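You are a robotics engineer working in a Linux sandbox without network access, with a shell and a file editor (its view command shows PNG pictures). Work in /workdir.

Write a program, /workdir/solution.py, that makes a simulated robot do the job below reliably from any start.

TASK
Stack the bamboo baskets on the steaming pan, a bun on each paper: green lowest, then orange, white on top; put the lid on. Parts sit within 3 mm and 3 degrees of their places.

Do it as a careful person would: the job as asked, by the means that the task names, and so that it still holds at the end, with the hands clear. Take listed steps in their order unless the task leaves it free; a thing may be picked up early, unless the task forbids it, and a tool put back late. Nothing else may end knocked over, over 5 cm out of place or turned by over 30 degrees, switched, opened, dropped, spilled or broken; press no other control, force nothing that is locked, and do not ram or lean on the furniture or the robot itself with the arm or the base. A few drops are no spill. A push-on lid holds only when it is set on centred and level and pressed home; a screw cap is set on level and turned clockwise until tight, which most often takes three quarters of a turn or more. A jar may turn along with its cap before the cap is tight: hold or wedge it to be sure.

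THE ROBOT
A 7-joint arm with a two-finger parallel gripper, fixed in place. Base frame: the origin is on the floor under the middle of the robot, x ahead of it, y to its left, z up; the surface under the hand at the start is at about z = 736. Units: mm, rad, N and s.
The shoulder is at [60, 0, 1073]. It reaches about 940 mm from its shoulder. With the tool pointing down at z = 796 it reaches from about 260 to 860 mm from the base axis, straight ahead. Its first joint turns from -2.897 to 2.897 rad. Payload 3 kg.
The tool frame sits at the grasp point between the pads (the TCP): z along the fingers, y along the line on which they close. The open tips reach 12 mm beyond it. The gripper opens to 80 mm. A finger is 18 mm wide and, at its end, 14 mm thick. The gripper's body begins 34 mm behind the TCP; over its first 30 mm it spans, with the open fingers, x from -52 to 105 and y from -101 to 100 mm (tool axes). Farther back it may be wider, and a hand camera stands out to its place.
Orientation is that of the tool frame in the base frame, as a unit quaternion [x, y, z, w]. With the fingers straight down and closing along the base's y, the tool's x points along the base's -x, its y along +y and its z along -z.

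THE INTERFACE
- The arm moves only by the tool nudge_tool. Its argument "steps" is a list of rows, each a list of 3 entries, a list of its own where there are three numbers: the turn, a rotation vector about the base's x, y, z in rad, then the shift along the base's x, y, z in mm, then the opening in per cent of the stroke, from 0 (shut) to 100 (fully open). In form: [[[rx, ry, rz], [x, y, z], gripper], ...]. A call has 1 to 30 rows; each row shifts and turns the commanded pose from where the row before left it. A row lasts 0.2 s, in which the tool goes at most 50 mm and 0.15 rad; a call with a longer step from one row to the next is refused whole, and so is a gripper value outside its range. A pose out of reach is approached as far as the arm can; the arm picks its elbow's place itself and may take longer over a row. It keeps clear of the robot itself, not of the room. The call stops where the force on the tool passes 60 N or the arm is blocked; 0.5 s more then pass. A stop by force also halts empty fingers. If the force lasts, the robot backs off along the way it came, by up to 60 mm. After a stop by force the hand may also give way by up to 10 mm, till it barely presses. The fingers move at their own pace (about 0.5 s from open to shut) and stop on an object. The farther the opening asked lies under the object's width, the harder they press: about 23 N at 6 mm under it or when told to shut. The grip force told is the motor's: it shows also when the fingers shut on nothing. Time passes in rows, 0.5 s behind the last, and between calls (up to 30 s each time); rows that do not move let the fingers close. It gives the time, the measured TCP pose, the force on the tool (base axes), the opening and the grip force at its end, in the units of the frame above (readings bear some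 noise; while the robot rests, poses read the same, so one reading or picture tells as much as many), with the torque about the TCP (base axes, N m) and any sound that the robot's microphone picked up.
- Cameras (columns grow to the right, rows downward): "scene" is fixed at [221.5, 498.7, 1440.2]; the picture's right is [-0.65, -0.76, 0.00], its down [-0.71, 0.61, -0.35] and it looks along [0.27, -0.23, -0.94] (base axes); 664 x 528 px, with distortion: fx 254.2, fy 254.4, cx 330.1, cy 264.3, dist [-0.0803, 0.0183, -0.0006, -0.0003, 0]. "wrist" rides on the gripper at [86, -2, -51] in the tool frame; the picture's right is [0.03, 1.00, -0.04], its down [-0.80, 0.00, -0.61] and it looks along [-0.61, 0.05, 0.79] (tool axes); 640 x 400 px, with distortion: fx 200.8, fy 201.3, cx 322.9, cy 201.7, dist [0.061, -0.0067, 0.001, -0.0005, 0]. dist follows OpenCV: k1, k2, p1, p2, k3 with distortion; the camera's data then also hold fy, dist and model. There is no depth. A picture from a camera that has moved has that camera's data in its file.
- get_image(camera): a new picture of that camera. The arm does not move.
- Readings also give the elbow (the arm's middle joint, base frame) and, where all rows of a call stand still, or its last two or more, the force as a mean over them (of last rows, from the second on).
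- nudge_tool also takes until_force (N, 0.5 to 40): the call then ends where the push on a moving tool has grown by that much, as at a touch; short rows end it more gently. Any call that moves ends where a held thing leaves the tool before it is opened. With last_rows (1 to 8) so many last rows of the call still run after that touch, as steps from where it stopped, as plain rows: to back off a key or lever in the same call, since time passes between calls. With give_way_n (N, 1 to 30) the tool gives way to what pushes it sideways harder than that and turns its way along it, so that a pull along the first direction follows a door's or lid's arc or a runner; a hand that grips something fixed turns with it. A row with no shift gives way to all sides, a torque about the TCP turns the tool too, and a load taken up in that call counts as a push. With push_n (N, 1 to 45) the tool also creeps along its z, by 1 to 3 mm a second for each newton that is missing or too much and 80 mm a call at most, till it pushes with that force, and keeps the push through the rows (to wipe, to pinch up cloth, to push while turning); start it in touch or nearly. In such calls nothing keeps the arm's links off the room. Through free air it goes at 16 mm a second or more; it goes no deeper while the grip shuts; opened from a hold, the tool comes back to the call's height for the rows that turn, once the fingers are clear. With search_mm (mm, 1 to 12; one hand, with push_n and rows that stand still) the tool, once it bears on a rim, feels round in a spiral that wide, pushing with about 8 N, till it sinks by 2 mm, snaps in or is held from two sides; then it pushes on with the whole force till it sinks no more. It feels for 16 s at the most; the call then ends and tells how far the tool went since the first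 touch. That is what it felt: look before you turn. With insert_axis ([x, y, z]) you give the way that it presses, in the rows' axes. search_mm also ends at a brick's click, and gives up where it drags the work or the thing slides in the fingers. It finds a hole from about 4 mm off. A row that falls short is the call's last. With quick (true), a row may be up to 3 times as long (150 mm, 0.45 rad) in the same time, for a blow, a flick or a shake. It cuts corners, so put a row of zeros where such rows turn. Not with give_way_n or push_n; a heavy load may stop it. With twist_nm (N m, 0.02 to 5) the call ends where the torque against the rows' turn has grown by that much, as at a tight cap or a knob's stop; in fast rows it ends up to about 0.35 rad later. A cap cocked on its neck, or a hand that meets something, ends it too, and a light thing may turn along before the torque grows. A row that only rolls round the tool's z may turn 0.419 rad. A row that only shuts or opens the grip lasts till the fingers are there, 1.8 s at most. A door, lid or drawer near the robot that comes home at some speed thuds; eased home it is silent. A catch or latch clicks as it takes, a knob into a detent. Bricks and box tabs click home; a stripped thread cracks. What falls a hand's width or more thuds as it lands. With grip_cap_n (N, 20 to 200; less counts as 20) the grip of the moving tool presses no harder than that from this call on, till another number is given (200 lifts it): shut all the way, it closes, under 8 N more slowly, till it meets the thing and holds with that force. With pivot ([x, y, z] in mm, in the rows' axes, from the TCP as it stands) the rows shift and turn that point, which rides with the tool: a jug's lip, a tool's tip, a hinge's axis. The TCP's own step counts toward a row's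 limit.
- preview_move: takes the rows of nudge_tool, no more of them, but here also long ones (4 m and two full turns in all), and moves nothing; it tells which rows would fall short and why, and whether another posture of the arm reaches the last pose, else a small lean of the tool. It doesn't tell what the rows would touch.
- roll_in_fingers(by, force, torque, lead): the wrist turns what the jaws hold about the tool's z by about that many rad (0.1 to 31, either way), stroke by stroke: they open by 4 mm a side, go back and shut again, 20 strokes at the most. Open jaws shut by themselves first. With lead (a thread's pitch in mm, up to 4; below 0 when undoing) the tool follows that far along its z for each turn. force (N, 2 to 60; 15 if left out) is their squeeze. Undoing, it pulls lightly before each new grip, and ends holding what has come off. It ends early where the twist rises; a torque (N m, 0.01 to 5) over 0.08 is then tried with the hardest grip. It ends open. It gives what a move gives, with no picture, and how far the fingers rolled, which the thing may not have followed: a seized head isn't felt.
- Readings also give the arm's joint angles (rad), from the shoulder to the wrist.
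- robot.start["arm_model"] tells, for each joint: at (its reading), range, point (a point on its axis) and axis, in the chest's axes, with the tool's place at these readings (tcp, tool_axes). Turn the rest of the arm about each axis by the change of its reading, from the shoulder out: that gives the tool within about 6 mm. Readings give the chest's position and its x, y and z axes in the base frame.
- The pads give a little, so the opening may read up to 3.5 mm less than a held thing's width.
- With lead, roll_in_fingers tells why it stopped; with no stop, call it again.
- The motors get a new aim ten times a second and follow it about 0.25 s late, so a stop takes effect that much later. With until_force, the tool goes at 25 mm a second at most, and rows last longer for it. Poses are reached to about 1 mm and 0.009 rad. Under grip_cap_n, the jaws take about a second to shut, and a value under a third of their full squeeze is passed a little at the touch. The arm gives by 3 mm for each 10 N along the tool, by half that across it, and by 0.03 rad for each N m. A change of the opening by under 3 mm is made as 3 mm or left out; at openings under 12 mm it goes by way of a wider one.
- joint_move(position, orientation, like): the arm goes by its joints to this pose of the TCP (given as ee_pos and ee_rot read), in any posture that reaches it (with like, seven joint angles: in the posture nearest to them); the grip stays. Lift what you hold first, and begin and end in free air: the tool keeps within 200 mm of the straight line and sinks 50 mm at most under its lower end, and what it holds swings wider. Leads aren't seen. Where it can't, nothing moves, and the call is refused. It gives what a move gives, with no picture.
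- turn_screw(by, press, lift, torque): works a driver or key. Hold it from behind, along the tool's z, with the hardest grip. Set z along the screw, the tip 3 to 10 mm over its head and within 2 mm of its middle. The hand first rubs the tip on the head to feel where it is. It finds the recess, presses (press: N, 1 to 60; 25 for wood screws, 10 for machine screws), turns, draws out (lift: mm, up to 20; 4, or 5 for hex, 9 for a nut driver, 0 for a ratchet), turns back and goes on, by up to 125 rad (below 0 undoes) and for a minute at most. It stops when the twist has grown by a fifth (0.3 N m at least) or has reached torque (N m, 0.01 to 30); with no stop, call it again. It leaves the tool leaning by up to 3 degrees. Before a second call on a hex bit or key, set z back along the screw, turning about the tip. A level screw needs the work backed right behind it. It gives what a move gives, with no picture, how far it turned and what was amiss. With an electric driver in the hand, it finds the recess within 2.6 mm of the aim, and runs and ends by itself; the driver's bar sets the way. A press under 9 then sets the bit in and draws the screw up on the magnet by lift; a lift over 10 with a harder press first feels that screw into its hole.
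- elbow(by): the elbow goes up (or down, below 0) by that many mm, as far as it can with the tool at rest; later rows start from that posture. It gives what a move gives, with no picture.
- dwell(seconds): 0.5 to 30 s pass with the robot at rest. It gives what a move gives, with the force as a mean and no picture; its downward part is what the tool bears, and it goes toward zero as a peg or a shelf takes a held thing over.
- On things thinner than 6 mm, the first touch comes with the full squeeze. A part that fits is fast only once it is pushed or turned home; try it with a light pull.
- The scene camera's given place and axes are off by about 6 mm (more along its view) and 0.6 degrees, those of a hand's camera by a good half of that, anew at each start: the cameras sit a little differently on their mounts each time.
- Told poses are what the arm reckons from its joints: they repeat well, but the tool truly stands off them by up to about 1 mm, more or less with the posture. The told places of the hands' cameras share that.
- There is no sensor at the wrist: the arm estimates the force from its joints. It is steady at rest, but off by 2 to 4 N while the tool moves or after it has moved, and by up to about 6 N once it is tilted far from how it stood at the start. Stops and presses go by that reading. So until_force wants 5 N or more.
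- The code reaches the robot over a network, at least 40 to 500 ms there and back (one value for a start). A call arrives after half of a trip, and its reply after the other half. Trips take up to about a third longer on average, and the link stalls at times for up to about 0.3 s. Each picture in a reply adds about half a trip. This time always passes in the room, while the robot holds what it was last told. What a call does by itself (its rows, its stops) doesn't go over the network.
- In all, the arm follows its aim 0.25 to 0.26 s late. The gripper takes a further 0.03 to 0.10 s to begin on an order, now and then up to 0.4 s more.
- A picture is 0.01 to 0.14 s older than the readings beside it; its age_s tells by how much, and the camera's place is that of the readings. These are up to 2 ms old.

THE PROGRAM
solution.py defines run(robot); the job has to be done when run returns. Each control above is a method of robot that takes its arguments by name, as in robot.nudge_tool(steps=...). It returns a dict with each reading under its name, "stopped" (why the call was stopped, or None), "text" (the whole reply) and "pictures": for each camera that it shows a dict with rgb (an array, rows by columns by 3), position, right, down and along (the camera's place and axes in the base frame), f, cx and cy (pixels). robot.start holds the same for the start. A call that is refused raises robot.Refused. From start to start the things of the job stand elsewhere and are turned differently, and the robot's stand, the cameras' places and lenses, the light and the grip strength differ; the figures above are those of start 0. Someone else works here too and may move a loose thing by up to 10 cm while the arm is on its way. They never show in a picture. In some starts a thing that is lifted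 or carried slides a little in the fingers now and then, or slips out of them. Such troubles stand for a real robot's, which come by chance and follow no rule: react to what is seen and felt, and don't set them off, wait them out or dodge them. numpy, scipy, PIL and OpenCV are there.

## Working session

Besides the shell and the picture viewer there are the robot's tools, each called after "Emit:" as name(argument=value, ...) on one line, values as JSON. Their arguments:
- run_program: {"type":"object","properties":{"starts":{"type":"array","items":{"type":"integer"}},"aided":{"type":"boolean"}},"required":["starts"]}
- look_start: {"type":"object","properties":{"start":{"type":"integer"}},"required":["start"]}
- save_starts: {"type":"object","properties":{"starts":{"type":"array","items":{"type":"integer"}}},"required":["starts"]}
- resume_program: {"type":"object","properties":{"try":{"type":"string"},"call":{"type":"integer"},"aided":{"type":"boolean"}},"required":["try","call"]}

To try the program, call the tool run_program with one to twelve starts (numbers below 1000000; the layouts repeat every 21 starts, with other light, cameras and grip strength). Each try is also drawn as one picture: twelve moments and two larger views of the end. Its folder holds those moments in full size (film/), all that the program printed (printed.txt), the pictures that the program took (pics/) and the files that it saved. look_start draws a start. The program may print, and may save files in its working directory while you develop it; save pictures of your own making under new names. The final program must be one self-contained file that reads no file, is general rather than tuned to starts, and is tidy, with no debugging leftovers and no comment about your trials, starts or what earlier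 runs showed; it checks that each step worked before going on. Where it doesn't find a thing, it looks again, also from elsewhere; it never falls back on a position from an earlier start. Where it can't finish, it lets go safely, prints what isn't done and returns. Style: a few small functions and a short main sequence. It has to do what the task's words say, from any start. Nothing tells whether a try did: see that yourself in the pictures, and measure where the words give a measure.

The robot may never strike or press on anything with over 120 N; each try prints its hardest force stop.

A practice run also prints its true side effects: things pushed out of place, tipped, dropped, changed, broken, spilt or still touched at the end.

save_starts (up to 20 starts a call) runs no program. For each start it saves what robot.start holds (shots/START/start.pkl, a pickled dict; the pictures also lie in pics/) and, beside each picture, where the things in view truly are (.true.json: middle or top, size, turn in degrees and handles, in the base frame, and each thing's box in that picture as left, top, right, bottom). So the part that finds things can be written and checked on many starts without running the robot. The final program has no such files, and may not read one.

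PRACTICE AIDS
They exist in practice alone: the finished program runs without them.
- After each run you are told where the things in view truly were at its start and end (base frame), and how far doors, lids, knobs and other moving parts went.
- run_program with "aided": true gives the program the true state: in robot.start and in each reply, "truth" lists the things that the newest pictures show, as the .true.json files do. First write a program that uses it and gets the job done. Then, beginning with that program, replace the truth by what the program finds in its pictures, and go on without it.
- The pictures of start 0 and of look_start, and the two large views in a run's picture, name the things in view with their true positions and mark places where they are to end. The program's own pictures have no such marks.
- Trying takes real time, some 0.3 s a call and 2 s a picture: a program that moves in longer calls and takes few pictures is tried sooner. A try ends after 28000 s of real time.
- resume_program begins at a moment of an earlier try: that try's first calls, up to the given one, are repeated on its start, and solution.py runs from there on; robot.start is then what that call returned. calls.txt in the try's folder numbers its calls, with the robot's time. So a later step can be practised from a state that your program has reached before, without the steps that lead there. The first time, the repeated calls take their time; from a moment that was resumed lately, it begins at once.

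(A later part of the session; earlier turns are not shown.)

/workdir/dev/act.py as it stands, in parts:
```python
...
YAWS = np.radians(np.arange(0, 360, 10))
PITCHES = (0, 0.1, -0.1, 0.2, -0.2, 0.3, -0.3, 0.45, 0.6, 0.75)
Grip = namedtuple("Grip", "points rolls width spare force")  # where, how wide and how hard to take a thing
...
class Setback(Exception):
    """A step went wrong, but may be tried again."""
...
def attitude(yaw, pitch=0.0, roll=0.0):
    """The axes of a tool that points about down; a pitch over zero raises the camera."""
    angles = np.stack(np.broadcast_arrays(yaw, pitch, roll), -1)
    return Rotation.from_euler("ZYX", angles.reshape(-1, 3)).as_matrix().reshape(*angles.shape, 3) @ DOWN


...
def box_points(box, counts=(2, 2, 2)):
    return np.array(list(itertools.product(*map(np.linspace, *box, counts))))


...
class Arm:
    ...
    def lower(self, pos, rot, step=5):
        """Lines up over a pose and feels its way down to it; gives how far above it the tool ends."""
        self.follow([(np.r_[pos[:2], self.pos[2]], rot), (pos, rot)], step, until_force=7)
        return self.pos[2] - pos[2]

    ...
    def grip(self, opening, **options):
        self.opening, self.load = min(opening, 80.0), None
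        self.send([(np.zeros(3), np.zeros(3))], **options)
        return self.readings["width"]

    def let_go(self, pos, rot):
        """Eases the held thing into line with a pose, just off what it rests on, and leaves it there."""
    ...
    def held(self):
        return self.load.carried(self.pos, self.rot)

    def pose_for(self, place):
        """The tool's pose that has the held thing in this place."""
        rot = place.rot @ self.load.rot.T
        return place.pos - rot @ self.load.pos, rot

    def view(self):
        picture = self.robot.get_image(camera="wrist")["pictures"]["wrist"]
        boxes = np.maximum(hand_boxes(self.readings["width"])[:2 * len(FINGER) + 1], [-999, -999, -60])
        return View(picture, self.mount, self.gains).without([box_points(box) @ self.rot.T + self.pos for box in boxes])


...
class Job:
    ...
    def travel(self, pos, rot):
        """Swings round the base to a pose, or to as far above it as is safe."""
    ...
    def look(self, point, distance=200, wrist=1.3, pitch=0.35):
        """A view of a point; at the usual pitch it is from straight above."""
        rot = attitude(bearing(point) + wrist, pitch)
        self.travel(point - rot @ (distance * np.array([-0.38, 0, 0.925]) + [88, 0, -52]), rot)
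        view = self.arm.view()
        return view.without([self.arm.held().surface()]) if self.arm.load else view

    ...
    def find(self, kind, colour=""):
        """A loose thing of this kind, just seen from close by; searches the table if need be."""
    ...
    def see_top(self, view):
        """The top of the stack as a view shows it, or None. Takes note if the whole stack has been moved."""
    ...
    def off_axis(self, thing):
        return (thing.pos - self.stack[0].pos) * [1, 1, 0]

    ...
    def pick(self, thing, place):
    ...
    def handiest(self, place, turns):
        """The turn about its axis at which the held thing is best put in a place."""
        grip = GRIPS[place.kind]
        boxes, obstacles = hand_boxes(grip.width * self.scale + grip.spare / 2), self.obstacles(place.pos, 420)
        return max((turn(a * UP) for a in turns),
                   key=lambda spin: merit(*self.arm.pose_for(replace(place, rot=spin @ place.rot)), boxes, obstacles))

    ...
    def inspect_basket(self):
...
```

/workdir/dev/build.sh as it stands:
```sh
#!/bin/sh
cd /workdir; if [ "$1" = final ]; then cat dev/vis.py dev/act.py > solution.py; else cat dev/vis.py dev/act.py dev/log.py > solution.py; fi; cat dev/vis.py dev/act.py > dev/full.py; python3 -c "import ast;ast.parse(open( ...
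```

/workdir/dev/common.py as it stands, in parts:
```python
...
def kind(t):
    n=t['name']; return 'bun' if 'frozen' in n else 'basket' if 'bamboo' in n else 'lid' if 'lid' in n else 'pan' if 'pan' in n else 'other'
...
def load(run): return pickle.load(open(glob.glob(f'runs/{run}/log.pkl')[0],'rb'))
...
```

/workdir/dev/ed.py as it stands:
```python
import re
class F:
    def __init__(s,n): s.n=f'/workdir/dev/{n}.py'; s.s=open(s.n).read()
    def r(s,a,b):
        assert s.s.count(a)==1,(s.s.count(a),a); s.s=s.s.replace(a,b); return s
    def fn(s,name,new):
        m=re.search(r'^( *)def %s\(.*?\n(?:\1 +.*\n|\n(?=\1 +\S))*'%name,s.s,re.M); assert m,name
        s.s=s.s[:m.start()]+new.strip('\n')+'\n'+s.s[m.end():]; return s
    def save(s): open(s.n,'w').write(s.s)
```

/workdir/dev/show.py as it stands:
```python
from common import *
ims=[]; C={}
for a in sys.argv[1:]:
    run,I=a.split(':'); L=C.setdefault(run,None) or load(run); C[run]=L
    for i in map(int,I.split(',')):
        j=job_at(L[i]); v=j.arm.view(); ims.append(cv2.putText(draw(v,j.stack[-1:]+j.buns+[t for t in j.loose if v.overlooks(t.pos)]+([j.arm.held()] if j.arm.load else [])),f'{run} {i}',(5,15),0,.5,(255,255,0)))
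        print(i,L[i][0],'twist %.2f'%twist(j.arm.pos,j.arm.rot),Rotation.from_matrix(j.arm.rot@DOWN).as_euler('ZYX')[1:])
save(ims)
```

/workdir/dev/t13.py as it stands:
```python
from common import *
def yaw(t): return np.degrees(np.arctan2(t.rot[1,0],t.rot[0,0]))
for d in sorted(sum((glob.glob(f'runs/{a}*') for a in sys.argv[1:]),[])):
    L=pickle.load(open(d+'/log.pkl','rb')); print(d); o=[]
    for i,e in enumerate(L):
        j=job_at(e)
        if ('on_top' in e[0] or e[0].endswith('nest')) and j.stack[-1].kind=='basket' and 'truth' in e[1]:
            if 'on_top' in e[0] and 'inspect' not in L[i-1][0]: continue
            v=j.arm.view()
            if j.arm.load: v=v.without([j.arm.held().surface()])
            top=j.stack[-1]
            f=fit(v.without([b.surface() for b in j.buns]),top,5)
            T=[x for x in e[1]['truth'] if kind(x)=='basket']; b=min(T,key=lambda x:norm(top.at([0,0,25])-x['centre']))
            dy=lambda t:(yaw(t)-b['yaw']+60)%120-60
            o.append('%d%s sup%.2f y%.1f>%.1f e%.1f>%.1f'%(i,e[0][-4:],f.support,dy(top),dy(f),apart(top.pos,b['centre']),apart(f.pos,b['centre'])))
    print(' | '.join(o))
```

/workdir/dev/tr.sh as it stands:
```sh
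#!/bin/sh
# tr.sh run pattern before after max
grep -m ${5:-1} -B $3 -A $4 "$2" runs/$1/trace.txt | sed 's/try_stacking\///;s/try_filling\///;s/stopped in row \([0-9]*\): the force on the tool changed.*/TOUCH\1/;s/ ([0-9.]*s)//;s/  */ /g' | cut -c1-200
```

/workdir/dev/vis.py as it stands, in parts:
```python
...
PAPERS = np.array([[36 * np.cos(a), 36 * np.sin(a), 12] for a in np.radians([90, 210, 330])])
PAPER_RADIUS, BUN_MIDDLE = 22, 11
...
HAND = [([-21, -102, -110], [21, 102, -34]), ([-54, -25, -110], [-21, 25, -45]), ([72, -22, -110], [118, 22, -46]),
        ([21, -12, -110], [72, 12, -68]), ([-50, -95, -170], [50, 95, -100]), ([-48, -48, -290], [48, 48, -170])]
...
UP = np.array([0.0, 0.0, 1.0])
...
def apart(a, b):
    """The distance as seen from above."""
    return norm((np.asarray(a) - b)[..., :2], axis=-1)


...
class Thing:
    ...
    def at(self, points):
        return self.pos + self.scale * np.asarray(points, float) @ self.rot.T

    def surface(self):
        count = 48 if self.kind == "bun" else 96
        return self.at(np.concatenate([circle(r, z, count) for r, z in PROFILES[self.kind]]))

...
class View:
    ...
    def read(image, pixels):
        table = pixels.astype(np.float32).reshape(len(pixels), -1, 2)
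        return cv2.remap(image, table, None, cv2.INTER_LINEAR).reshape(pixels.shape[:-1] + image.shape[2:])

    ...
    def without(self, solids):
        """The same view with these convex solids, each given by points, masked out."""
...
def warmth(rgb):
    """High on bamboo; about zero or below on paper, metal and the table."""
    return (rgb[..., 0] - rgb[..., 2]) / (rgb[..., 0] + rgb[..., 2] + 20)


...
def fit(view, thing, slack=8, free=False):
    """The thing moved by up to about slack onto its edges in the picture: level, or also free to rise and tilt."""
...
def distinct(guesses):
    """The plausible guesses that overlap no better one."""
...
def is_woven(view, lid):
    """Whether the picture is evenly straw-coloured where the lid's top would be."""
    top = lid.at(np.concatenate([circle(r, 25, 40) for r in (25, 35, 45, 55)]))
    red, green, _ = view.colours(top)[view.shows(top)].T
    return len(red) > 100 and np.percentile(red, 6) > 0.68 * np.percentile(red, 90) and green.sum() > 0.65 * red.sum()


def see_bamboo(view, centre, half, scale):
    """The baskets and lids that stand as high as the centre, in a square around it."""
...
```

```bash
cd /workdir && python3 - <<'E'
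import sys; sys.path.insert(0,'dev')
from ed import F
F('vis').r('''    slope = slope * ndimage.minimum_filter1d(view.read(view.clear, line) > 0.99, 7, axis=1)
''','''    clear = ndimage.minimum_filter1d(view.read(view.clear, line) > 0.99, 7, axis=1)
    slope, middle = slope * clear, len(steps) // 2
''').r('''    telling = (warmth(strip[:, len(steps) // 2:]).min(1) < 0.15) | (not bamboo)
''','''    telling = clear[:, middle - 1:middle + 2].all(1) & ((warmth(strip[:, middle:]).min(1) < 0.15) | (not bamboo))
''').save()
E
dev/build.sh; python3 dev/t13.py 009
```

```text
985 solution.py
runs/009_start10
46look sup1.00 y-2.0>-1.8 e0.9>0.9 | 49nest sup0.94 y-7.4>-0.7 e1.0>0.8 | 64look sup1.00 y-0.6>-0.4 e0.9>1.0 | 67nest sup0.93 y-5.8>-0.8 e0.9>0.5 | 85look sup1.00 y-0.0>-1.0 e0.1>0.2 | 88nest sup0.90 y3.6>0.1 e0.2>1.1
runs/009_start17
37look sup1.00 y-0.7>-0.5 e0.2>0.3 | 40nest sup0.91 y-6.8>-0.5 e0.3>0.6 | 58look sup1.00 y-1.7>-1.5 e0.7>0.7 | 61nest sup0.91 y-5.4>-0.3 e0.7>0.8 | 80look sup1.00 y0.7>0.8 e0.5>0.4 | 83nest sup0.98 y9.1>0.2 e0.4>1.6
runs/009_start20
34look sup1.00 y-0.4>-0.2 e0.4>0.6 | 37nest sup0.82 y-5.7>-0.9 e0.7>1.0 | 56look sup1.00 y-0.9>-0.7 e0.2>0.6 | 59nest sup0.82 y-3.6>-0.4 e0.6>1.0 | 77look sup1.00 y-0.7>-0.7 e0.5>1.2 | 80nest sup0.97 y1.1>-0.5 e1.2>1.7
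runs/009_start3
34look sup1.00 y-0.6>-0.4 e0.5>0.7 | 37nest sup0.94 y-5.1>-0.5 e0.7>0.9 | 52look sup1.00 y-0.6>-0.6 e1.0>0.7 | 55nest sup0.75 y-7.3>0.4 e0.7>0.6 | 73look sup1.00 y0.9>0.7 e1.1>1.2 | 76nest sup0.90 y4.5>-0.0 e1.2>1.0 | 79nest sup0.97 y4.5>-0.4 e1.2>0.8 | 82nest sup0.93 y4.5>-0.3 e1.2>1.1 | 85nest sup0.97 y4.5>-0.3 e1.2>0.9 | 88nest sup0.97 y4.5>-0.2 e1.2>1.1 | 91nest sup0.97 y4.5>-0.1 e1.2>0.9 | 96nest sup0.95 y4.5>-0.3 e0.2>0.2
runs/009_start30
37look sup1.00 y-0.7>-0.5 e0.3>0.5 | 40nest sup0.89 y-6.6>-0.3 e0.5>0.2 | 58look sup1.00 y-2.3>-2.1 e0.2>0.9 | 61nest sup0.74 y-9.5>1.0 e0.9>1.6 | 76look sup1.00 y1.3>1.5 e0.2>0.6 | 79nest sup0.96 y10.4>-0.4 e0.6>0.1
runs/009_start4
34look sup1.00 y-1.4>-1.3 e0.3>0.6 | 37nest sup0.84 y-6.8>0.1 e0.6>1.0 | 52look sup0.99 y-0.4>-0.8 e0.8>1.0 | 55nest sup0.77 y4.4>-0.1 e1.0>0.4 | 73look sup1.00 y-0.7>-0.3 e0.6>1.4 | 76nest sup0.80 y4.4>-0.6 e1.4>2.0 | 79nest sup0.86 y4.4>-0.2 e1.4>2.0
```

```bash
cd /workdir && python3 - <<'E'
import sys; sys.path.insert(0,'dev')
from ed import F
a=F('act')
a.r('''Grip = namedtuple("Grip", "points rolls width spare force")  # where, how wide and how hard to take a thing
GRIPS = {
    "basket": Grip([(0, 70, 38), (0, -70, 38)], [0], 9, 20, 40),
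    "lid": Grip([(0, 0, 46)], [0], 24, 24, 40),
    "bun": Grip([(0, 0, 17), (0, 0, 19), (0, 0, 21), (0, 0, 23)], [0, -0.15, 0.15], 36, 8, 20),
}
''','''Grip = namedtuple("Grip", "points standoffs rolls width spare force")  # where, how wide and how hard to take a thing
GRIPS = {
    "basket": Grip([(0, 70, 38), (0, -70, 38)], [0], [0], 9, 20, 40),
    "lid": Grip([(0, 0, 46)], [0], [0], 24, 24, 40),
    "bun": Grip([(0, 0, BUN_MIDDLE)], [6, 8, 10, 12], [0, -0.15, 0.15], 36, 8, 20),
}
TOLERANCE = 1.8  # how far off its place a part may be seen; the rest of the 3 mm is left for errors of sight
''')
a.r("0.45, 0.6, 0.75)","0.45, 0.6, 0.75, 0.9)")
a.r('''        for pitch, roll, point in itertools.product(PITCHES, grip.rolls, self.scale * np.array(grip.points)):
            cost = 2 * abs(pitch) + 4 * abs(roll) + 0.15 * (point[2] - self.scale * grip.points[0][2])
            tips = np.concatenate([box_points(box) for box in wide[:-len(HAND)]]) @ attitude(0, pitch, roll).T + point
            if tips[:, 2].min() < 2 or 12 - cost < best[0]:
''','''        fingers = np.concatenate([box_points(box) for box in wide[:-len(HAND)]])
        for pitch, roll, middle, standoff in itertools.product(PITCHES, grip.rolls, grip.points, grip.standoffs):
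            lean = attitude(0, pitch, roll)
            point = self.scale * (middle - standoff * lean[:, 2])
            cost = 2 * abs(pitch) + 4 * abs(roll) + 0.15 * (standoff - grip.standoffs[0])
            if (fingers @ lean[2] + point[2]).min() < 2 or 12 - cost < best[0]:
''')
a.fn('on_top','''
    def on_top(self, kind):
        """The basket or lid that lies on the stack and is not yet part of it, or None; and whether it is seated."""
        seat = self.seat(kind)
        view = self.look(seat.at(30 * UP))
        guesses = [seat] + [t for t in see_bamboo(view, seat.pos, 40, self.scale) if t.kind == kind]
        for thing in distinct([fit(view, guess, 10, free=True) for guess in guesses]):
            proud = thing.pos[2] - seat.pos[2]
            if proud > -20 and (kind != "lid" or is_woven(view, thing)):
                level = fit(view, replace(seat, pos=seat.pos + proud * UP), 3)
                if level.support < 0.8 or proud > 2.2 or thing.tilt > (0.035 if kind == "basket" else 0.1):
                    return thing, False
                return replace(level, pos=level.pos - proud * UP), norm(self.off_axis(level)) < TOLERANCE
        top = self.see_top(view)
        if top and top.kind == "pan":
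            self.stack = [top]
        return None, False
''')
a.fn('try_filling','''
    def set_bun(self, place):
        """Puts the held bun down in the top basket."""
        top = self.stack[-1]
        pos, rot = self.arm.pose_for(replace(place, rot=self.handiest(place, YAWS)))
        self.travel(pos, rot)
        seen = self.see_top(self.arm.view().without([self.arm.held().surface()]))
        if not seen or apart(seen.pos, top.pos) > 4:
            raise Setback("the stack is not where it was")
        if self.arm.lower(pos + 6 * UP, rot) > 8:
            raise Setback("the bun met something above its paper")
        self.arm.lower(pos - UP, rot, 2)
        self.arm.let_go(pos, rot)
        self.buns.append(place)

    def try_filling(self, colour):
        """One round of filling the top basket; tells whether a bun was found on each paper."""
        self.inspect_basket()
        papers = self.stack[-1].at(PAPERS) - self.off_axis(self.stack[-1]) / 3
        strays = [bun for bun in self.buns if apart(papers, bun.pos).min() > TOLERANCE]
        if len(self.buns) == len(papers) and not strays:
            return True
        stray = strays[0] if strays and not self.arm.load else None
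        free = [paper for paper in papers if all(apart(paper, bun.pos) > 25 for bun in self.buns if bun is not stray)]
        if not free:
            raise Setback("no paper is free")
        place = Thing("bun", min(free, key=lambda paper: apart(paper, stray.pos)) if stray else free[0], self.scale)
        if not self.arm.load:
            self.pick(stray or self.find("bun", colour), place)
        self.set_bun(place)
        return False
''')
a.save()
E
dev/build.sh; python3 dev/t10.py | cut -c1-190
```

```text
995 solution.py
 0 n15 B 11 g 9 9 9 B 11 o 8 6(p-1r h23) 8 B 11 w 9 9 7 L 12 33s
 1 n15 B 12 g 8 9 9 B 12 o 8 9 9 B 12 w 8 9 7 L 12 34s
 2 n15 B 12 g 9 8 9 B 12 o 9 8 7 B 12 w 9 8 9 L 12 13s
 3 n14 B 12 g 9 9 9 B 12 o 9 6(p0r h23) 9 B 11 w 5(p-2 h23) 9 5(p3 h22) L 12 38s
 4 n15 B 11 g 9 9 9 B 9(p-3) o 8 8 9 B 8(p-3) w 4(p2r h23) 7 8 L 11 24s
 5 n15 B 11 g 9 6(p-1r h23) 7 B 11 o 8 9 7 B 11 w 9 9 8 L 12 21s
 6 n15 B 10 g 8 8 8 B 11 o 9 9 9 B 11 w 9 9 9 L 12 27s
 7 n15 B 12 g 8 8 9 B 12 o 7 9 7 B 12 w 9 7 6(p3 h22) L 12 25s
 8 n15 B 12 g 9 9 9 B 12 o 9 7 9 B 12 w 9 9 9 L 12 15s
 9 n14 B 12 g 9 8 9 B 12 o 9 9 9 B 12 w 9 9 7 L 4(p9) 31s
10 n15 B 12 g 8 8 8 B 12 o 9 9 8 B 12 w 9 9 9 L 9(p8) 20s
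11 n15 B 12 g 9 8 8 B 12 o 8 9 9 B 12 w 9 9 9 L 12 18s
12 n15 B 11 g 9 9 9 B 11 o 9 9 8 B 9(p3) w 9 8 8 L 12 23s
13 n15 B 12 g 8 8 9 B 12 o 9 9 10 B 12 w 8 8 9 L 11 23s
14 n15 B 11 g 8 9 8 B 11 o 9 9 9 B 11 w 9 9 6(p3 h22) L 12 16s
15 n14 B 11 g 9 9 9 B 11 o 9 9 9 B 12 w 9 9 9 L 7(p9) 21s
16 n15 B 11 g 8 9 9 B 11 o 7 9 9 B 11 w 9 9 9 L 12 15s
17 n14 B 12 g 9 9 9 B 12 o 9 9 9 B 12 w 9 9 9 L 10(p6) 20s
18 n14 B 12 g 9 9 9 B 12 o 9 9 9 B 12 w 8 9 8 L 11 21s
19 n15 B 12 g 9 7 9 B 12 o 7 9 9 B 12 w 8 9 8 L 12 20s
20 n14 B 10 g 9 9 9 B 10 o 9 9 9 B 11 w 9 9 9 L 9(p8) 28s
```

Emit:
run_program(starts=[5,8,9,11,12,14,15,16,18,19], aided=true)

```text
start 5: the program ran to its end; ended at 427 s after 245 calls; force stops 0; side effects: none; picture: runs/010_start5/film.png
truly, at the start (base frame, mm): steaming pan middle [544.0, 393.0, 763.0], turned -15.0 degrees; small bamboo basket middle [288.0, 414.0, 756.0], turned 33.0 degrees; frozen green bun middle [686.0, 204.0, 751.0], turned 101.0 degrees; frozen green bun middle [697.0, 77.0, 751.0], turned -106.0 degrees; frozen green bun middle [635.0, 127.0, 751.0], turned -136.0 degrees; small bamboo basket middle [665.0, 606.0, 756.0], turned -148.0 degrees; frozen orange bun middle [591.0, 156.0, 751.0], turned -110.0 degrees; frozen orange bun middle [631.0, 198.0, 751.0], turned -162.0 degrees; frozen orange bun middle [715.0, 245.0, 751.0], turned 112.0 degrees; small bamboo basket middle [103.0, 592.0, 756.0], turned -35.0 degrees; frozen white bun middle [744.0, 206.0, 751.0], turned 102.0 degrees; frozen white bun middle [721.0, 143.0, 751.0], turned 85.0 degrees; frozen white bun middle [673.0, 270.0, 751.0], turned -17.0 degrees; woven basket lid middle [345.0, 696.0, 758.0], turned -24.0 degrees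; soup bun tray middle [680.0, 188.0, 738.0], turned -34.0 degrees
truly, at the end (base frame, mm): steaming pan middle [544.0, 393.0, 763.0], turned -15.0 degrees; small bamboo basket middle [544.0, 394.0, 853.0], turned 44.0 degrees; small bamboo basket middle [545.0, 394.0, 895.0], turned 164.0 degrees; small bamboo basket middle [544.0, 395.0, 811.0], turned -76.0 degrees; woven basket lid middle [544.0, 393.0, 939.0], turned -50.0 degrees
The steamer is stacked, filled and covered.

start 8: the program ran to its end; ended at 554 s after 282 calls; force stops 0; side effects: none; picture: runs/010_start8/film.png
truly, at the start (base frame, mm): steaming pan middle [506.0, -122.0, 765.0], turned -91.0 degrees; small bamboo basket middle [674.0, -121.0, 758.0], turned 150.0 degrees; frozen green bun middle [444.0, -466.0, 753.0], turned -26.0 degrees; frozen green bun middle [494.0, -427.0, 753.0], turned 127.0 degrees; frozen green bun middle [461.0, -368.0, 753.0], turned -86.0 degrees; small bamboo basket middle [486.0, 114.0, 758.0], turned -13.0 degrees; frozen orange bun middle [396.0, -422.0, 753.0], turned -42.0 degrees; frozen orange bun middle [544.0, -342.0, 753.0], turned 23.0 degrees; frozen orange bun middle [520.0, -491.0, 753.0], turned 72.0 degrees; small bamboo basket middle [651.0, 348.0, 758.0], turned -179.0 degrees; frozen white bun middle [578.0, -383.0, 753.0], turned 75.0 degrees; frozen white bun middle [451.0, -322.0, 753.0], turned -137.0 degrees; frozen white bun middle [548.0, -431.0, 753.0], turned -170.0 degrees; woven basket lid middle [854.0, 113.0, 761.0], turned -95.0 degrees
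truly, at the end (base frame, mm): steaming pan middle [506.0, -121.0, 765.0], turned -91.0 degrees; small bamboo basket middle [506.0, -121.0, 895.0], turned -91.0 degrees; small bamboo basket middle [506.0, -121.0, 854.0], turned -92.0 degrees; small bamboo basket middle [506.0, -122.0, 812.0], turned 150.0 degrees; woven basket lid middle [506.0, -121.0, 938.0], turned -107.0 degrees
Trying again: the hand met something beside the basket.
The steamer is stacked, filled and covered.

start 9: the program ran to its end; ended at 527 s after 291 calls; force stops 0; side effects: none; picture: runs/010_start9/film.png
truly, at the start (base frame, mm): steaming pan middle [646.0, -64.0, 774.0], turned -171.0 degrees; small bamboo basket middle [569.0, 127.0, 767.0], turned -76.0 degrees; frozen green bun middle [654.0, -360.0, 761.0], turned 2.0 degrees; frozen green bun middle [612.0, -256.0, 761.0], turned 114.0 degrees; frozen green bun middle [734.0, -239.0, 761.0], turned -97.0 degrees; small bamboo basket middle [846.0, 246.0, 767.0], turned 13.0 degrees; frozen orange bun middle [591.0, -301.0, 761.0], turned -98.0 degrees; frozen orange bun middle [718.0, -359.0, 761.0], turned 94.0 degrees; frozen orange bun middle [583.0, -378.0, 761.0], turned 148.0 degrees; small bamboo basket middle [618.0, 388.0, 767.0], turned -31.0 degrees; frozen white bun middle [660.0, -295.0, 761.0], turned -63.0 degrees; frozen white bun middle [729.0, -296.0, 761.0], turned 2.0 degrees; frozen white bun middle [670.0, -240.0, 761.0], turned -32.0 degrees; woven basket lid middle [905.0, -32.0, 770.0], turned -89.0 degrees
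truly, at the end (base frame, mm): steaming pan middle [650.0, -63.0, 774.0], turned -170.0 degrees; small bamboo basket middle [647.0, -62.0, 914.0], turned -109.0 degrees; small bamboo basket middle [648.0, -63.0, 826.0], turned 11.0 degrees; small bamboo basket middle [647.0, -64.0, 870.0], turned -109.0 degrees; woven basket lid middle [645.0, -66.0, 963.0], turned -158.0 degrees
The steamer is stacked, filled and covered.

start 11: the program ran to its end; ended at 573 s after 256 calls; force stops 0; side effects: none; picture: runs/010_start11/film.png
truly, at the start (base frame, mm): steaming pan middle [488.0, 411.0, 764.0], turned -37.0 degrees; small bamboo basket middle [395.0, 725.0, 757.0], turned -43.0 degrees; frozen green bun middle [671.0, 287.0, 752.0], turned 52.0 degrees; frozen green bun middle [706.0, 159.0, 752.0], turned -131.0 degrees; frozen green bun middle [759.0, 191.0, 752.0], turned -2.0 degrees; small bamboo basket middle [604.0, 593.0, 757.0], turned -44.0 degrees; frozen orange bun middle [642.0, 97.0, 752.0], turned 64.0 degrees; frozen orange bun middle [767.0, 137.0, 752.0], turned -57.0 degrees; frozen orange bun middle [734.0, 257.0, 752.0], turned -32.0 degrees; small bamboo basket middle [206.0, 636.0, 757.0], turned 27.0 degrees; frozen white bun middle [637.0, 185.0, 752.0], turned 12.0 degrees; frozen white bun middle [624.0, 236.0, 752.0], turned -164.0 degrees; frozen white bun middle [703.0, 210.0, 752.0], turned 112.0 degrees; woven basket lid middle [301.0, 492.0, 759.0], turned -75.0 degrees; soup bun tray middle [690.0, 203.0, 740.0], turned -77.0 degrees
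truly, at the end (base frame, mm): steaming pan middle [488.0, 411.0, 764.0], turned -37.0 degrees; small bamboo basket middle [488.0, 411.0, 852.0], turned -157.0 degrees; small bamboo basket middle [489.0, 412.0, 811.0], turned -36.0 degrees; small bamboo basket middle [488.0, 411.0, 893.0], turned -36.0 degrees; woven basket lid middle [487.0, 410.0, 936.0], turned -102.0 degrees
The steamer is stacked, filled and covered.

start 12: the program ran to its end; ended at 465 s after 266 calls; force stops 0; side effects: none; picture: runs/010_start12/film.png
truly, at the start (base frame, mm): steaming pan middle [443.0, 459.0, 771.0], turned -106.0 degrees; small bamboo basket middle [241.0, 561.0, 764.0], turned -48.0 degrees; frozen green bun middle [635.0, 366.0, 758.0], turned 153.0 degrees; frozen green bun middle [680.0, 285.0, 758.0], turned -103.0 degrees; frozen green bun middle [702.0, 352.0, 758.0], turned 113.0 degrees; small bamboo basket middle [369.0, 752.0, 764.0], turned -18.0 degrees; frozen orange bun middle [742.0, 265.0, 758.0], turned -77.0 degrees; frozen orange bun middle [754.0, 340.0, 758.0], turned -60.0 degrees; frozen orange bun middle [792.0, 372.0, 758.0], turned -47.0 degrees; small bamboo basket middle [595.0, 694.0, 764.0], turned -42.0 degrees; frozen white bun middle [613.0, 321.0, 758.0], turned -47.0 degrees; frozen white bun middle [703.0, 426.0, 758.0], turned 168.0 degrees; frozen white bun middle [634.0, 423.0, 758.0], turned -131.0 degrees; woven basket lid middle [86.0, 647.0, 766.0], turned -41.0 degrees; soup bun tray middle [689.0, 351.0, 744.0], turned -18.0 degrees
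truly, at the end (base frame, mm): steaming pan middle [443.0, 459.0, 771.0], turned -106.0 degrees; small bamboo basket middle [444.0, 459.0, 911.0], turned -45.0 degrees; small bamboo basket middle [444.0, 459.0, 867.0], turned -45.0 degrees; small bamboo basket middle [444.0, 458.0, 822.0], turned -165.0 degrees; woven basket lid middle [443.0, 459.0, 958.0], turned -76.0 degrees
The steamer is stacked, filled and covered.

start 14: the program ran to its end; ended at 576 s after 271 calls; force stops 0; side effects: none; picture: runs/010_start14/film.png
truly, at the start (base frame, mm): steaming pan middle [492.0, 454.0, 768.0], turned -49.0 degrees; small bamboo basket middle [145.0, 752.0, 761.0], turned -20.0 degrees; frozen green bun middle [727.0, 213.0, 756.0], turned -49.0 degrees; frozen green bun middle [715.0, 309.0, 756.0], turned -142.0 degrees; frozen green bun middle [588.0, 309.0, 756.0], turned 85.0 degrees; small bamboo basket middle [384.0, 826.0, 761.0], turned -128.0 degrees; frozen orange bun middle [678.0, 180.0, 756.0], turned -11.0 degrees; frozen orange bun middle [741.0, 266.0, 756.0], turned 128.0 degrees; frozen orange bun middle [627.0, 356.0, 756.0], turned 72.0 degrees; small bamboo basket middle [567.0, 639.0, 761.0], turned -179.0 degrees; frozen white bun middle [626.0, 207.0, 756.0], turned -126.0 degrees; frozen white bun middle [667.0, 239.0, 756.0], turned 41.0 degrees; frozen white bun middle [544.0, 252.0, 756.0], turned -169.0 degrees; woven basket lid middle [221.0, 489.0, 764.0], turned -40.0 degrees; soup bun tray middle [661.0, 268.0, 743.0], turned -38.0 degrees
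truly, at the end (base frame, mm): steaming pan middle [489.0, 455.0, 768.0], turned -50.0 degrees; small bamboo basket middle [491.0, 455.0, 817.0], turned -49.0 degrees; small bamboo basket middle [491.0, 455.0, 859.0], turned 71.0 degrees; small bamboo basket middle [492.0, 455.0, 901.0], turned 70.0 degrees; woven basket lid middle [491.0, 454.0, 945.0], turned -69.0 degrees
Trying again: the fingers missed the bun.
The steamer is stacked, filled and covered.

start 15: the program ran to its end; ended at 527 s after 317 calls; force stops 0; side effects: none; picture: runs/010_start15/film.png
truly, at the start (base frame, mm): steaming pan middle [517.0, 381.0, 774.0], turned -28.0 degrees; small bamboo basket middle [356.0, 546.0, 768.0], turned -37.0 degrees; frozen green bun middle [730.0, 205.0, 762.0], turned -112.0 degrees; frozen green bun middle [772.0, 276.0, 762.0], turned 109.0 degrees; frozen green bun middle [691.0, 165.0, 762.0], turned 139.0 degrees; small bamboo basket middle [458.0, 754.0, 768.0], turned -92.0 degrees; frozen orange bun middle [713.0, 277.0, 762.0], turned 146.0 degrees; frozen orange bun middle [639.0, 223.0, 762.0], turned 96.0 degrees; frozen orange bun middle [830.0, 199.0, 762.0], turned -37.0 degrees; small bamboo basket middle [113.0, 570.0, 768.0], turned -46.0 degrees; frozen white bun middle [787.0, 148.0, 762.0], turned 85.0 degrees; frozen white bun middle [745.0, 93.0, 762.0], turned 13.0 degrees; frozen white bun middle [818.0, 250.0, 762.0], turned 82.0 degrees; woven basket lid middle [658.0, 564.0, 770.0], turned -27.0 degrees
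truly, at the end (base frame, mm): steaming pan middle [517.0, 381.0, 774.0], turned -28.0 degrees; small bamboo basket middle [516.0, 380.0, 908.0], turned -28.0 degrees; small bamboo basket middle [516.0, 379.0, 865.0], turned -148.0 degrees; small bamboo basket middle [517.0, 380.0, 823.0], turned -148.0 degrees; woven basket lid middle [516.0, 380.0, 952.0], turned -128.0 degrees
Trying again: the hand met something beside the basket.
Trying again: the lid is not where it was.
The steamer is stacked, filled and covered.

start 16: the program ran to its end; ended at 540 s after 297 calls; force stops 0; side effects: none; picture: runs/010_start16/film.png
truly, at the start (base frame, mm): steaming pan middle [503.0, 331.0, 779.0], turned -71.0 degrees; small bamboo basket middle [404.0, 525.0, 772.0], turned -61.0 degrees; frozen green bun middle [809.0, 151.0, 766.0], turned 141.0 degrees; frozen green bun middle [752.0, 216.0, 766.0], turned -98.0 degrees; frozen green bun middle [720.0, 122.0, 766.0], turned 136.0 degrees; small bamboo basket middle [514.0, 735.0, 772.0], turned 155.0 degrees; frozen orange bun middle [621.0, 159.0, 766.0], turned -27.0 degrees; frozen orange bun middle [667.0, 110.0, 766.0], turned 71.0 degrees; frozen orange bun middle [752.0, 47.0, 766.0], turned -70.0 degrees; small bamboo basket middle [609.0, 569.0, 772.0], turned 92.0 degrees; frozen white bun middle [692.0, 189.0, 766.0], turned -40.0 degrees; frozen white bun middle [812.0, 88.0, 766.0], turned -147.0 degrees; frozen white bun middle [675.0, 19.0, 766.0], turned 20.0 degrees; woven basket lid middle [224.0, 700.0, 774.0], turned -64.0 degrees
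truly, at the end (base frame, mm): steaming pan middle [503.0, 331.0, 779.0], turned -71.0 degrees; small bamboo basket middle [503.0, 333.0, 830.0], turned -71.0 degrees; small bamboo basket middle [502.0, 332.0, 918.0], turned 170.0 degrees; small bamboo basket middle [503.0, 332.0, 874.0], turned 49.0 degrees; woven basket lid middle [503.0, 332.0, 965.0], turned -104.0 degrees
Stopped, as no  lid was found. Not done: the lid.

start 18: the program ran to its end; ended at 446 s after 254 calls; force stops 0; side effects: none; picture: runs/010_start18/film.png
truly, at the start (base frame, mm): steaming pan middle [512.0, 297.0, 763.0], turned 27.0 degrees; small bamboo basket middle [332.0, 492.0, 757.0], turned -139.0 degrees; frozen green bun middle [744.0, 174.0, 751.0], turned 28.0 degrees; frozen green bun middle [808.0, 176.0, 751.0], turned -18.0 degrees; frozen green bun middle [684.0, 132.0, 751.0], turned -172.0 degrees; small bamboo basket middle [515.0, 710.0, 757.0], turned -68.0 degrees; frozen orange bun middle [727.0, 47.0, 751.0], turned -100.0 degrees; frozen orange bun middle [752.0, 105.0, 751.0], turned -131.0 degrees; frozen orange bun middle [626.0, 174.0, 751.0], turned -174.0 degrees; small bamboo basket middle [263.0, 674.0, 757.0], turned 30.0 degrees; frozen white bun middle [696.0, 214.0, 751.0], turned 50.0 degrees; frozen white bun middle [828.0, 124.0, 751.0], turned -23.0 degrees; frozen white bun middle [750.0, 259.0, 751.0], turned -18.0 degrees; woven basket lid middle [621.0, 572.0, 759.0], turned -41.0 degrees
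truly, at the end (base frame, mm): steaming pan middle [512.0, 297.0, 763.0], turned 27.0 degrees; small bamboo basket middle [513.0, 298.0, 856.0], turned -154.0 degrees; small bamboo basket middle [514.0, 297.0, 898.0], turned -153.0 degrees; small bamboo basket middle [513.0, 298.0, 813.0], turned -33.0 degrees; woven basket lid middle [513.0, 297.0, 943.0], turned -134.0 degrees
Trying again: the basket is not where it was.
The steamer is stacked, filled and covered.

start 19: the program ran to its end; ended at 460 s after 236 calls; force stops 0; side effects: none; picture: runs/010_start19/film.png
truly, at the start (base frame, mm): steaming pan middle [555.0, -88.0, 774.0], turned -59.0 degrees; small bamboo basket middle [839.0, -24.0, 767.0], turned -103.0 degrees; frozen green bun middle [645.0, -369.0, 761.0], turned -139.0 degrees; frozen green bun middle [629.0, -262.0, 761.0], turned -169.0 degrees; frozen green bun middle [687.0, -270.0, 761.0], turned 129.0 degrees; small bamboo basket middle [801.0, 210.0, 767.0], turned -11.0 degrees; frozen orange bun middle [565.0, -359.0, 761.0], turned 117.0 degrees; frozen orange bun middle [665.0, -418.0, 761.0], turned 28.0 degrees; frozen orange bun middle [708.0, -333.0, 761.0], turned -115.0 degrees; small bamboo basket middle [574.0, 284.0, 767.0], turned -72.0 degrees; frozen white bun middle [709.0, -388.0, 761.0], turned 109.0 degrees; frozen white bun middle [581.0, -405.0, 761.0], turned 112.0 degrees; frozen white bun middle [572.0, -306.0, 761.0], turned 60.0 degrees; woven basket lid middle [544.0, 117.0, 769.0], turned 58.0 degrees; soup bun tray middle [645.0, -351.0, 747.0], turned -86.0 degrees
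truly, at the end (base frame, mm): steaming pan middle [555.0, -88.0, 774.0], turned -59.0 degrees; small bamboo basket middle [556.0, -87.0, 868.0], turned -118.0 degrees; small bamboo basket middle [556.0, -88.0, 824.0], turned -118.0 degrees; small bamboo basket middle [556.0, -87.0, 911.0], turned -117.0 degrees; woven basket lid middle [555.0, -88.0, 957.0], turned 52.0 degrees
The steamer is stacked, filled and covered.
```

```bash
cd /workdir && python3 dev/sum.py 010; grep -c . runs/010*/printed.txt | head -3; cat runs/010_start9/printed.txt | tail -3
```

```text
010_start11 picks bgggbooobwwwwl | b1.6 b1.3 b0.4 l1.8
      g1.5 g1.4 g0.3 dyaw-1 | o1.0 o1.0 o0.5 dyaw0 | w0.3 w1.5 w1.2 dyaw-1
010_start12 picks bggggbooobwwwwl | b0.6 b0.5 b0.7 l0.8
      g0.6 g1.1 g0.9 dyaw-0 | o1.1 o0.7 o0.6 dyaw-0 | w1.7 w0.9 w1.1 dyaw-0
010_start14 picks bbggggbooobwwwl | b1.8!(z0. t0) b1.0 b1.1 b0.7 l1.0
      g0.6 g0.9 g1.0 dyaw-0 | o1.8 o0.4 o0.4 dyaw-1 | w1.0 w1.2 w0.6 dyaw1
010_start15 picks bgggbbooobbwwwwlll | b0.7 b1.4 b1.8!(z0. t0) b1.5 l2.1!(z0. t2) l2.3!(z0. t2) l0.8
      g0.5 g0.8 g0.9 dyaw-0 | o0.6 o1.8 o1.3 dyaw-1 | w0.5 w0.5 w0.4 dyaw-0
010_start16 picks bgggbooobwwwl | b1.3 b0.7 b1.1
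      g1.9 g0.4 g0.4 dyaw-1 | o1.2 o1.1 o1.2 dyaw-1 | w0.4 w1.0 w0.9 dyaw-0
010_start18 picks bgggbooobbwwwl | b1.2 b1.1 b1.4 l0.9
      g1.6 g1.4 g0.8 dyaw-0 | o0.9 o0.5 o1.3 dyaw1 | w1.0 w1.3 w0.3 dyaw-0
010_start19 picks bgggbooobwwwl | b0.6 b0.6 b0.8 l0.4
      g1.4 g0.7 g0.6 dyaw-1 | o0.4 o0.6 o1.3 dyaw0 | w1.1 w0.7 w1.8 dyaw1
010_start5 picks bgggbooobwwwl | b1.1 b1.1 b1.0 l0.4
      g1.1 g0.8 g0.8 dyaw-0 | o0.3 o0.5 o1.6 dyaw1 | w1.3 w0.5 w1.0 dyaw0
010_start8 picks bgggbbooobwwwwl | b0.3 b1.4 b1.7 l1.2
      g0.4 g0.9 g1.0 dyaw-1 | o0.3 o1.5 o1.1 dyaw0 | w0.7 w0.5 w1.1 dyaw-0
010_start9 picks bgggbooobbwwwl | b0.9 b0.9 b1.9!(z0. t0) b1.0 l0.4
      g0.0 g0.7 g1.3 dyaw1 | o0.5 o0.4 o0.4 dyaw-0 | w1.4 w1.0 w0.3 dyaw-0
runs/010_start11/printed.txt:1
runs/010_start12/printed.txt:1
runs/010_start14/printed.txt:2
The steamer is stacked, filled and covered.
```

```bash
cd /workdir && dev/tr.sh 010_start9 "plan_grip.* lid" 0 48
```

```text
plan_grip lid [904.7 -32.3 742.4] sup 1.00 tilt 0.0 err [-0.3 -0.3 0.2] ttilt 0 value 3.3 twist 2.13 pitch/roll [0.9, 0.0] stretch 707
 #278 t505 pick/travel n11 [905.2 -32.1 830.8] miss [0.5 0.2 0.1] 0.003 F [1. 0.4 0.3] w 48.2 0.0 
 #279 PIC 75 pick
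 #280 t508 pick/lower n10 [904.5 -31.5 787.4] miss [-0.1 0.2 -1.5] 0.002 F [ 3.6 -1.1 0.3] w 48.2 0.0 
 #281 t510 pick/grip n1 [904.7 -31.1 788.2] miss [0.2 0.4 0.8] 0.000 F [2.8 0.1 0.8] w 23.2 38.9 
hold lid [904.9 -31.5 742.4] sup 0.98 tilt 0.0 err [-0.1 0.5 0.2] ttilt 0 local [-35.5 -0. 28.9]
 #282 t514 nest/travel n18 [ 738.3 -160.3 1015.4] miss [-0.7 -0.7 0.2] 0.007 F [ 0.5 -2. 0.5] w 23.2 38.7 
 #283 PIC 76 nest
hold lid [ 737.8 -159.8 967.9] sup 1.00 tilt 3.4 err [ 1.6 2.6 -1.4] ttilt 0 local [-37.4 0.4 29.4]
see_top basket [647. -63.5 890.1] sup 1.00 tilt 0.0 err [-0. -0.5 1.4] ttilt 0 diff [-0.1 -0.3]
 #284 t516 nest/travel n6 [ 646.5 -66.6 1005.7] miss [0.3 0.5 0.1] 0.004 F [ 2.7 -2.7 1.2] w 23.2 38.5 
 #285 t518 nest n3 [646.2 -67.1 993.6] miss [ 0. 0. -0.4] 0.003 F [ 2.2 -1.8 -0.6] w 23.2 38.4 
 #286 t520 nest/lower n9 [646. -66.5 982.5] miss [-0.2 0.6 3. ] 0.006 F [-0.2 -1. 1.9] w 23.2 38.7 TOUCH9
 #287 t521 nest/let_go/grip n1 [646.1 -67.5 982.1] miss [ 0.1 -1. -0.4] 0.000 F [-0.7 -0.9 1.8] w 37.3 0.1 
 #288 t523 nest/let_go/rise n3 [ 645.8 -66.7 1027.5] miss [-0.3 0.8 0.4] 0.000 F [ 0.5 -0.9 -1. ] w 37.3 0.1 
 #289 t525 on_top/look/travel n7 [ 668.5 -11.5 1085.8] miss [ 0.4 -0.1 0.1] 0.007 F [ 0.9 -0.1 1.2] w 37.3 0.1 
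 #290 PIC 77 on_top/look
on_top lid [646.6 -64.8 934.6] sup 1.00 tilt 0.0 err [ 1.6 1.2 -0.6] ttilt 3 off [-0.4 -0.6 0. ] axis [-0.4 0.1] True
 #291 t527 withdraw/rise n5 [ 668.1 -12.4 1165.3] miss [-0.4 -0.9 -0.5] 0.003 F [ 1. -2.3 1.9] w 37.3 0.0 
```

```bash
cd /workdir && cat > dev/mv.py <<'E'
from common import *
# when things of the stack moved
for run in sys.argv[1:]:
    L=load(run); last=None
    for i,e in enumerate(L):
        if not e[3]['stack'] or 'truth' not in e[1]: continue
        p=e[3]['stack'][0]['pos']
        T=sorted([x for x in e[1]['truth'] if kind(x) in('pan','basket','lid') and apart(x['centre'],p)<15],key=lambda x:x['centre'][2])
        s=' '.join('%s(%d,%d,%d%s)'%(kind(x)[0],*x['centre'],' t%d'%x['tilt'] if x['tilt'] else '') for x in T)
        parts=set(s.split(') '))
        last=last or set()
        new={x.rstrip(')') for x in parts}-last-{''}
        if new: print(i,'#%d'%e[3]['call'],e[0].replace('try_stacking/','').replace('try_filling/',''),s,p[:2])
        last|=new
E
python3 dev/mv.py 010_start9; python3 dev/show.py 010_start9:76,77
```

```text
9 #20 survey/find_leaflet p(646,-64,774) [646.66 -65.06]
20 #54 on_top/look p(646,-64,774) b(646,-65,826) [646.96 -64.84]
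29 #84 inspect_basket/look p(647,-64,774) b(646,-65,826) [646.96 -64.84]
33 #98 inspect_basket/look p(647,-64,774) b(646,-64,826) [646.96 -64.84]
38 #131 on_top/look p(649,-64,774) b(647,-64,826) b(647,-64,870) [646.96 -64.84]
47 #166 inspect_basket/look p(650,-64,774) b(648,-64,826) b(647,-64,870) [646.96 -64.84]
56 #201 on_top/look p(650,-64,774) b(648,-64,826) b(647,-64,870) b(647,-63,914) [646.96 -64.84]
58 #207 nest p(650,-64,774) b(648,-63,826) b(648,-62,870) [646.96 -64.84]
59 #228 on_top/look p(650,-64,774) b(648,-64,826) b(647,-64,870) b(646,-64,914) [646.96 -64.84]
68 #258 inspect_basket/look p(650,-64,774) b(648,-64,826) b(647,-64,870) b(647,-64,914) [646.96 -64.84]
77 #290 on_top/look p(650,-63,774) b(648,-63,826) b(647,-64,870) b(647,-62,914) l(645,-66,963 t3) [646.96 -64.84]
76 try_stacking/nest twist 1.12 [0.9  0.01]
77 try_stacking/on_top/look twist 1.20 [ 0.35 -0.  ]
```

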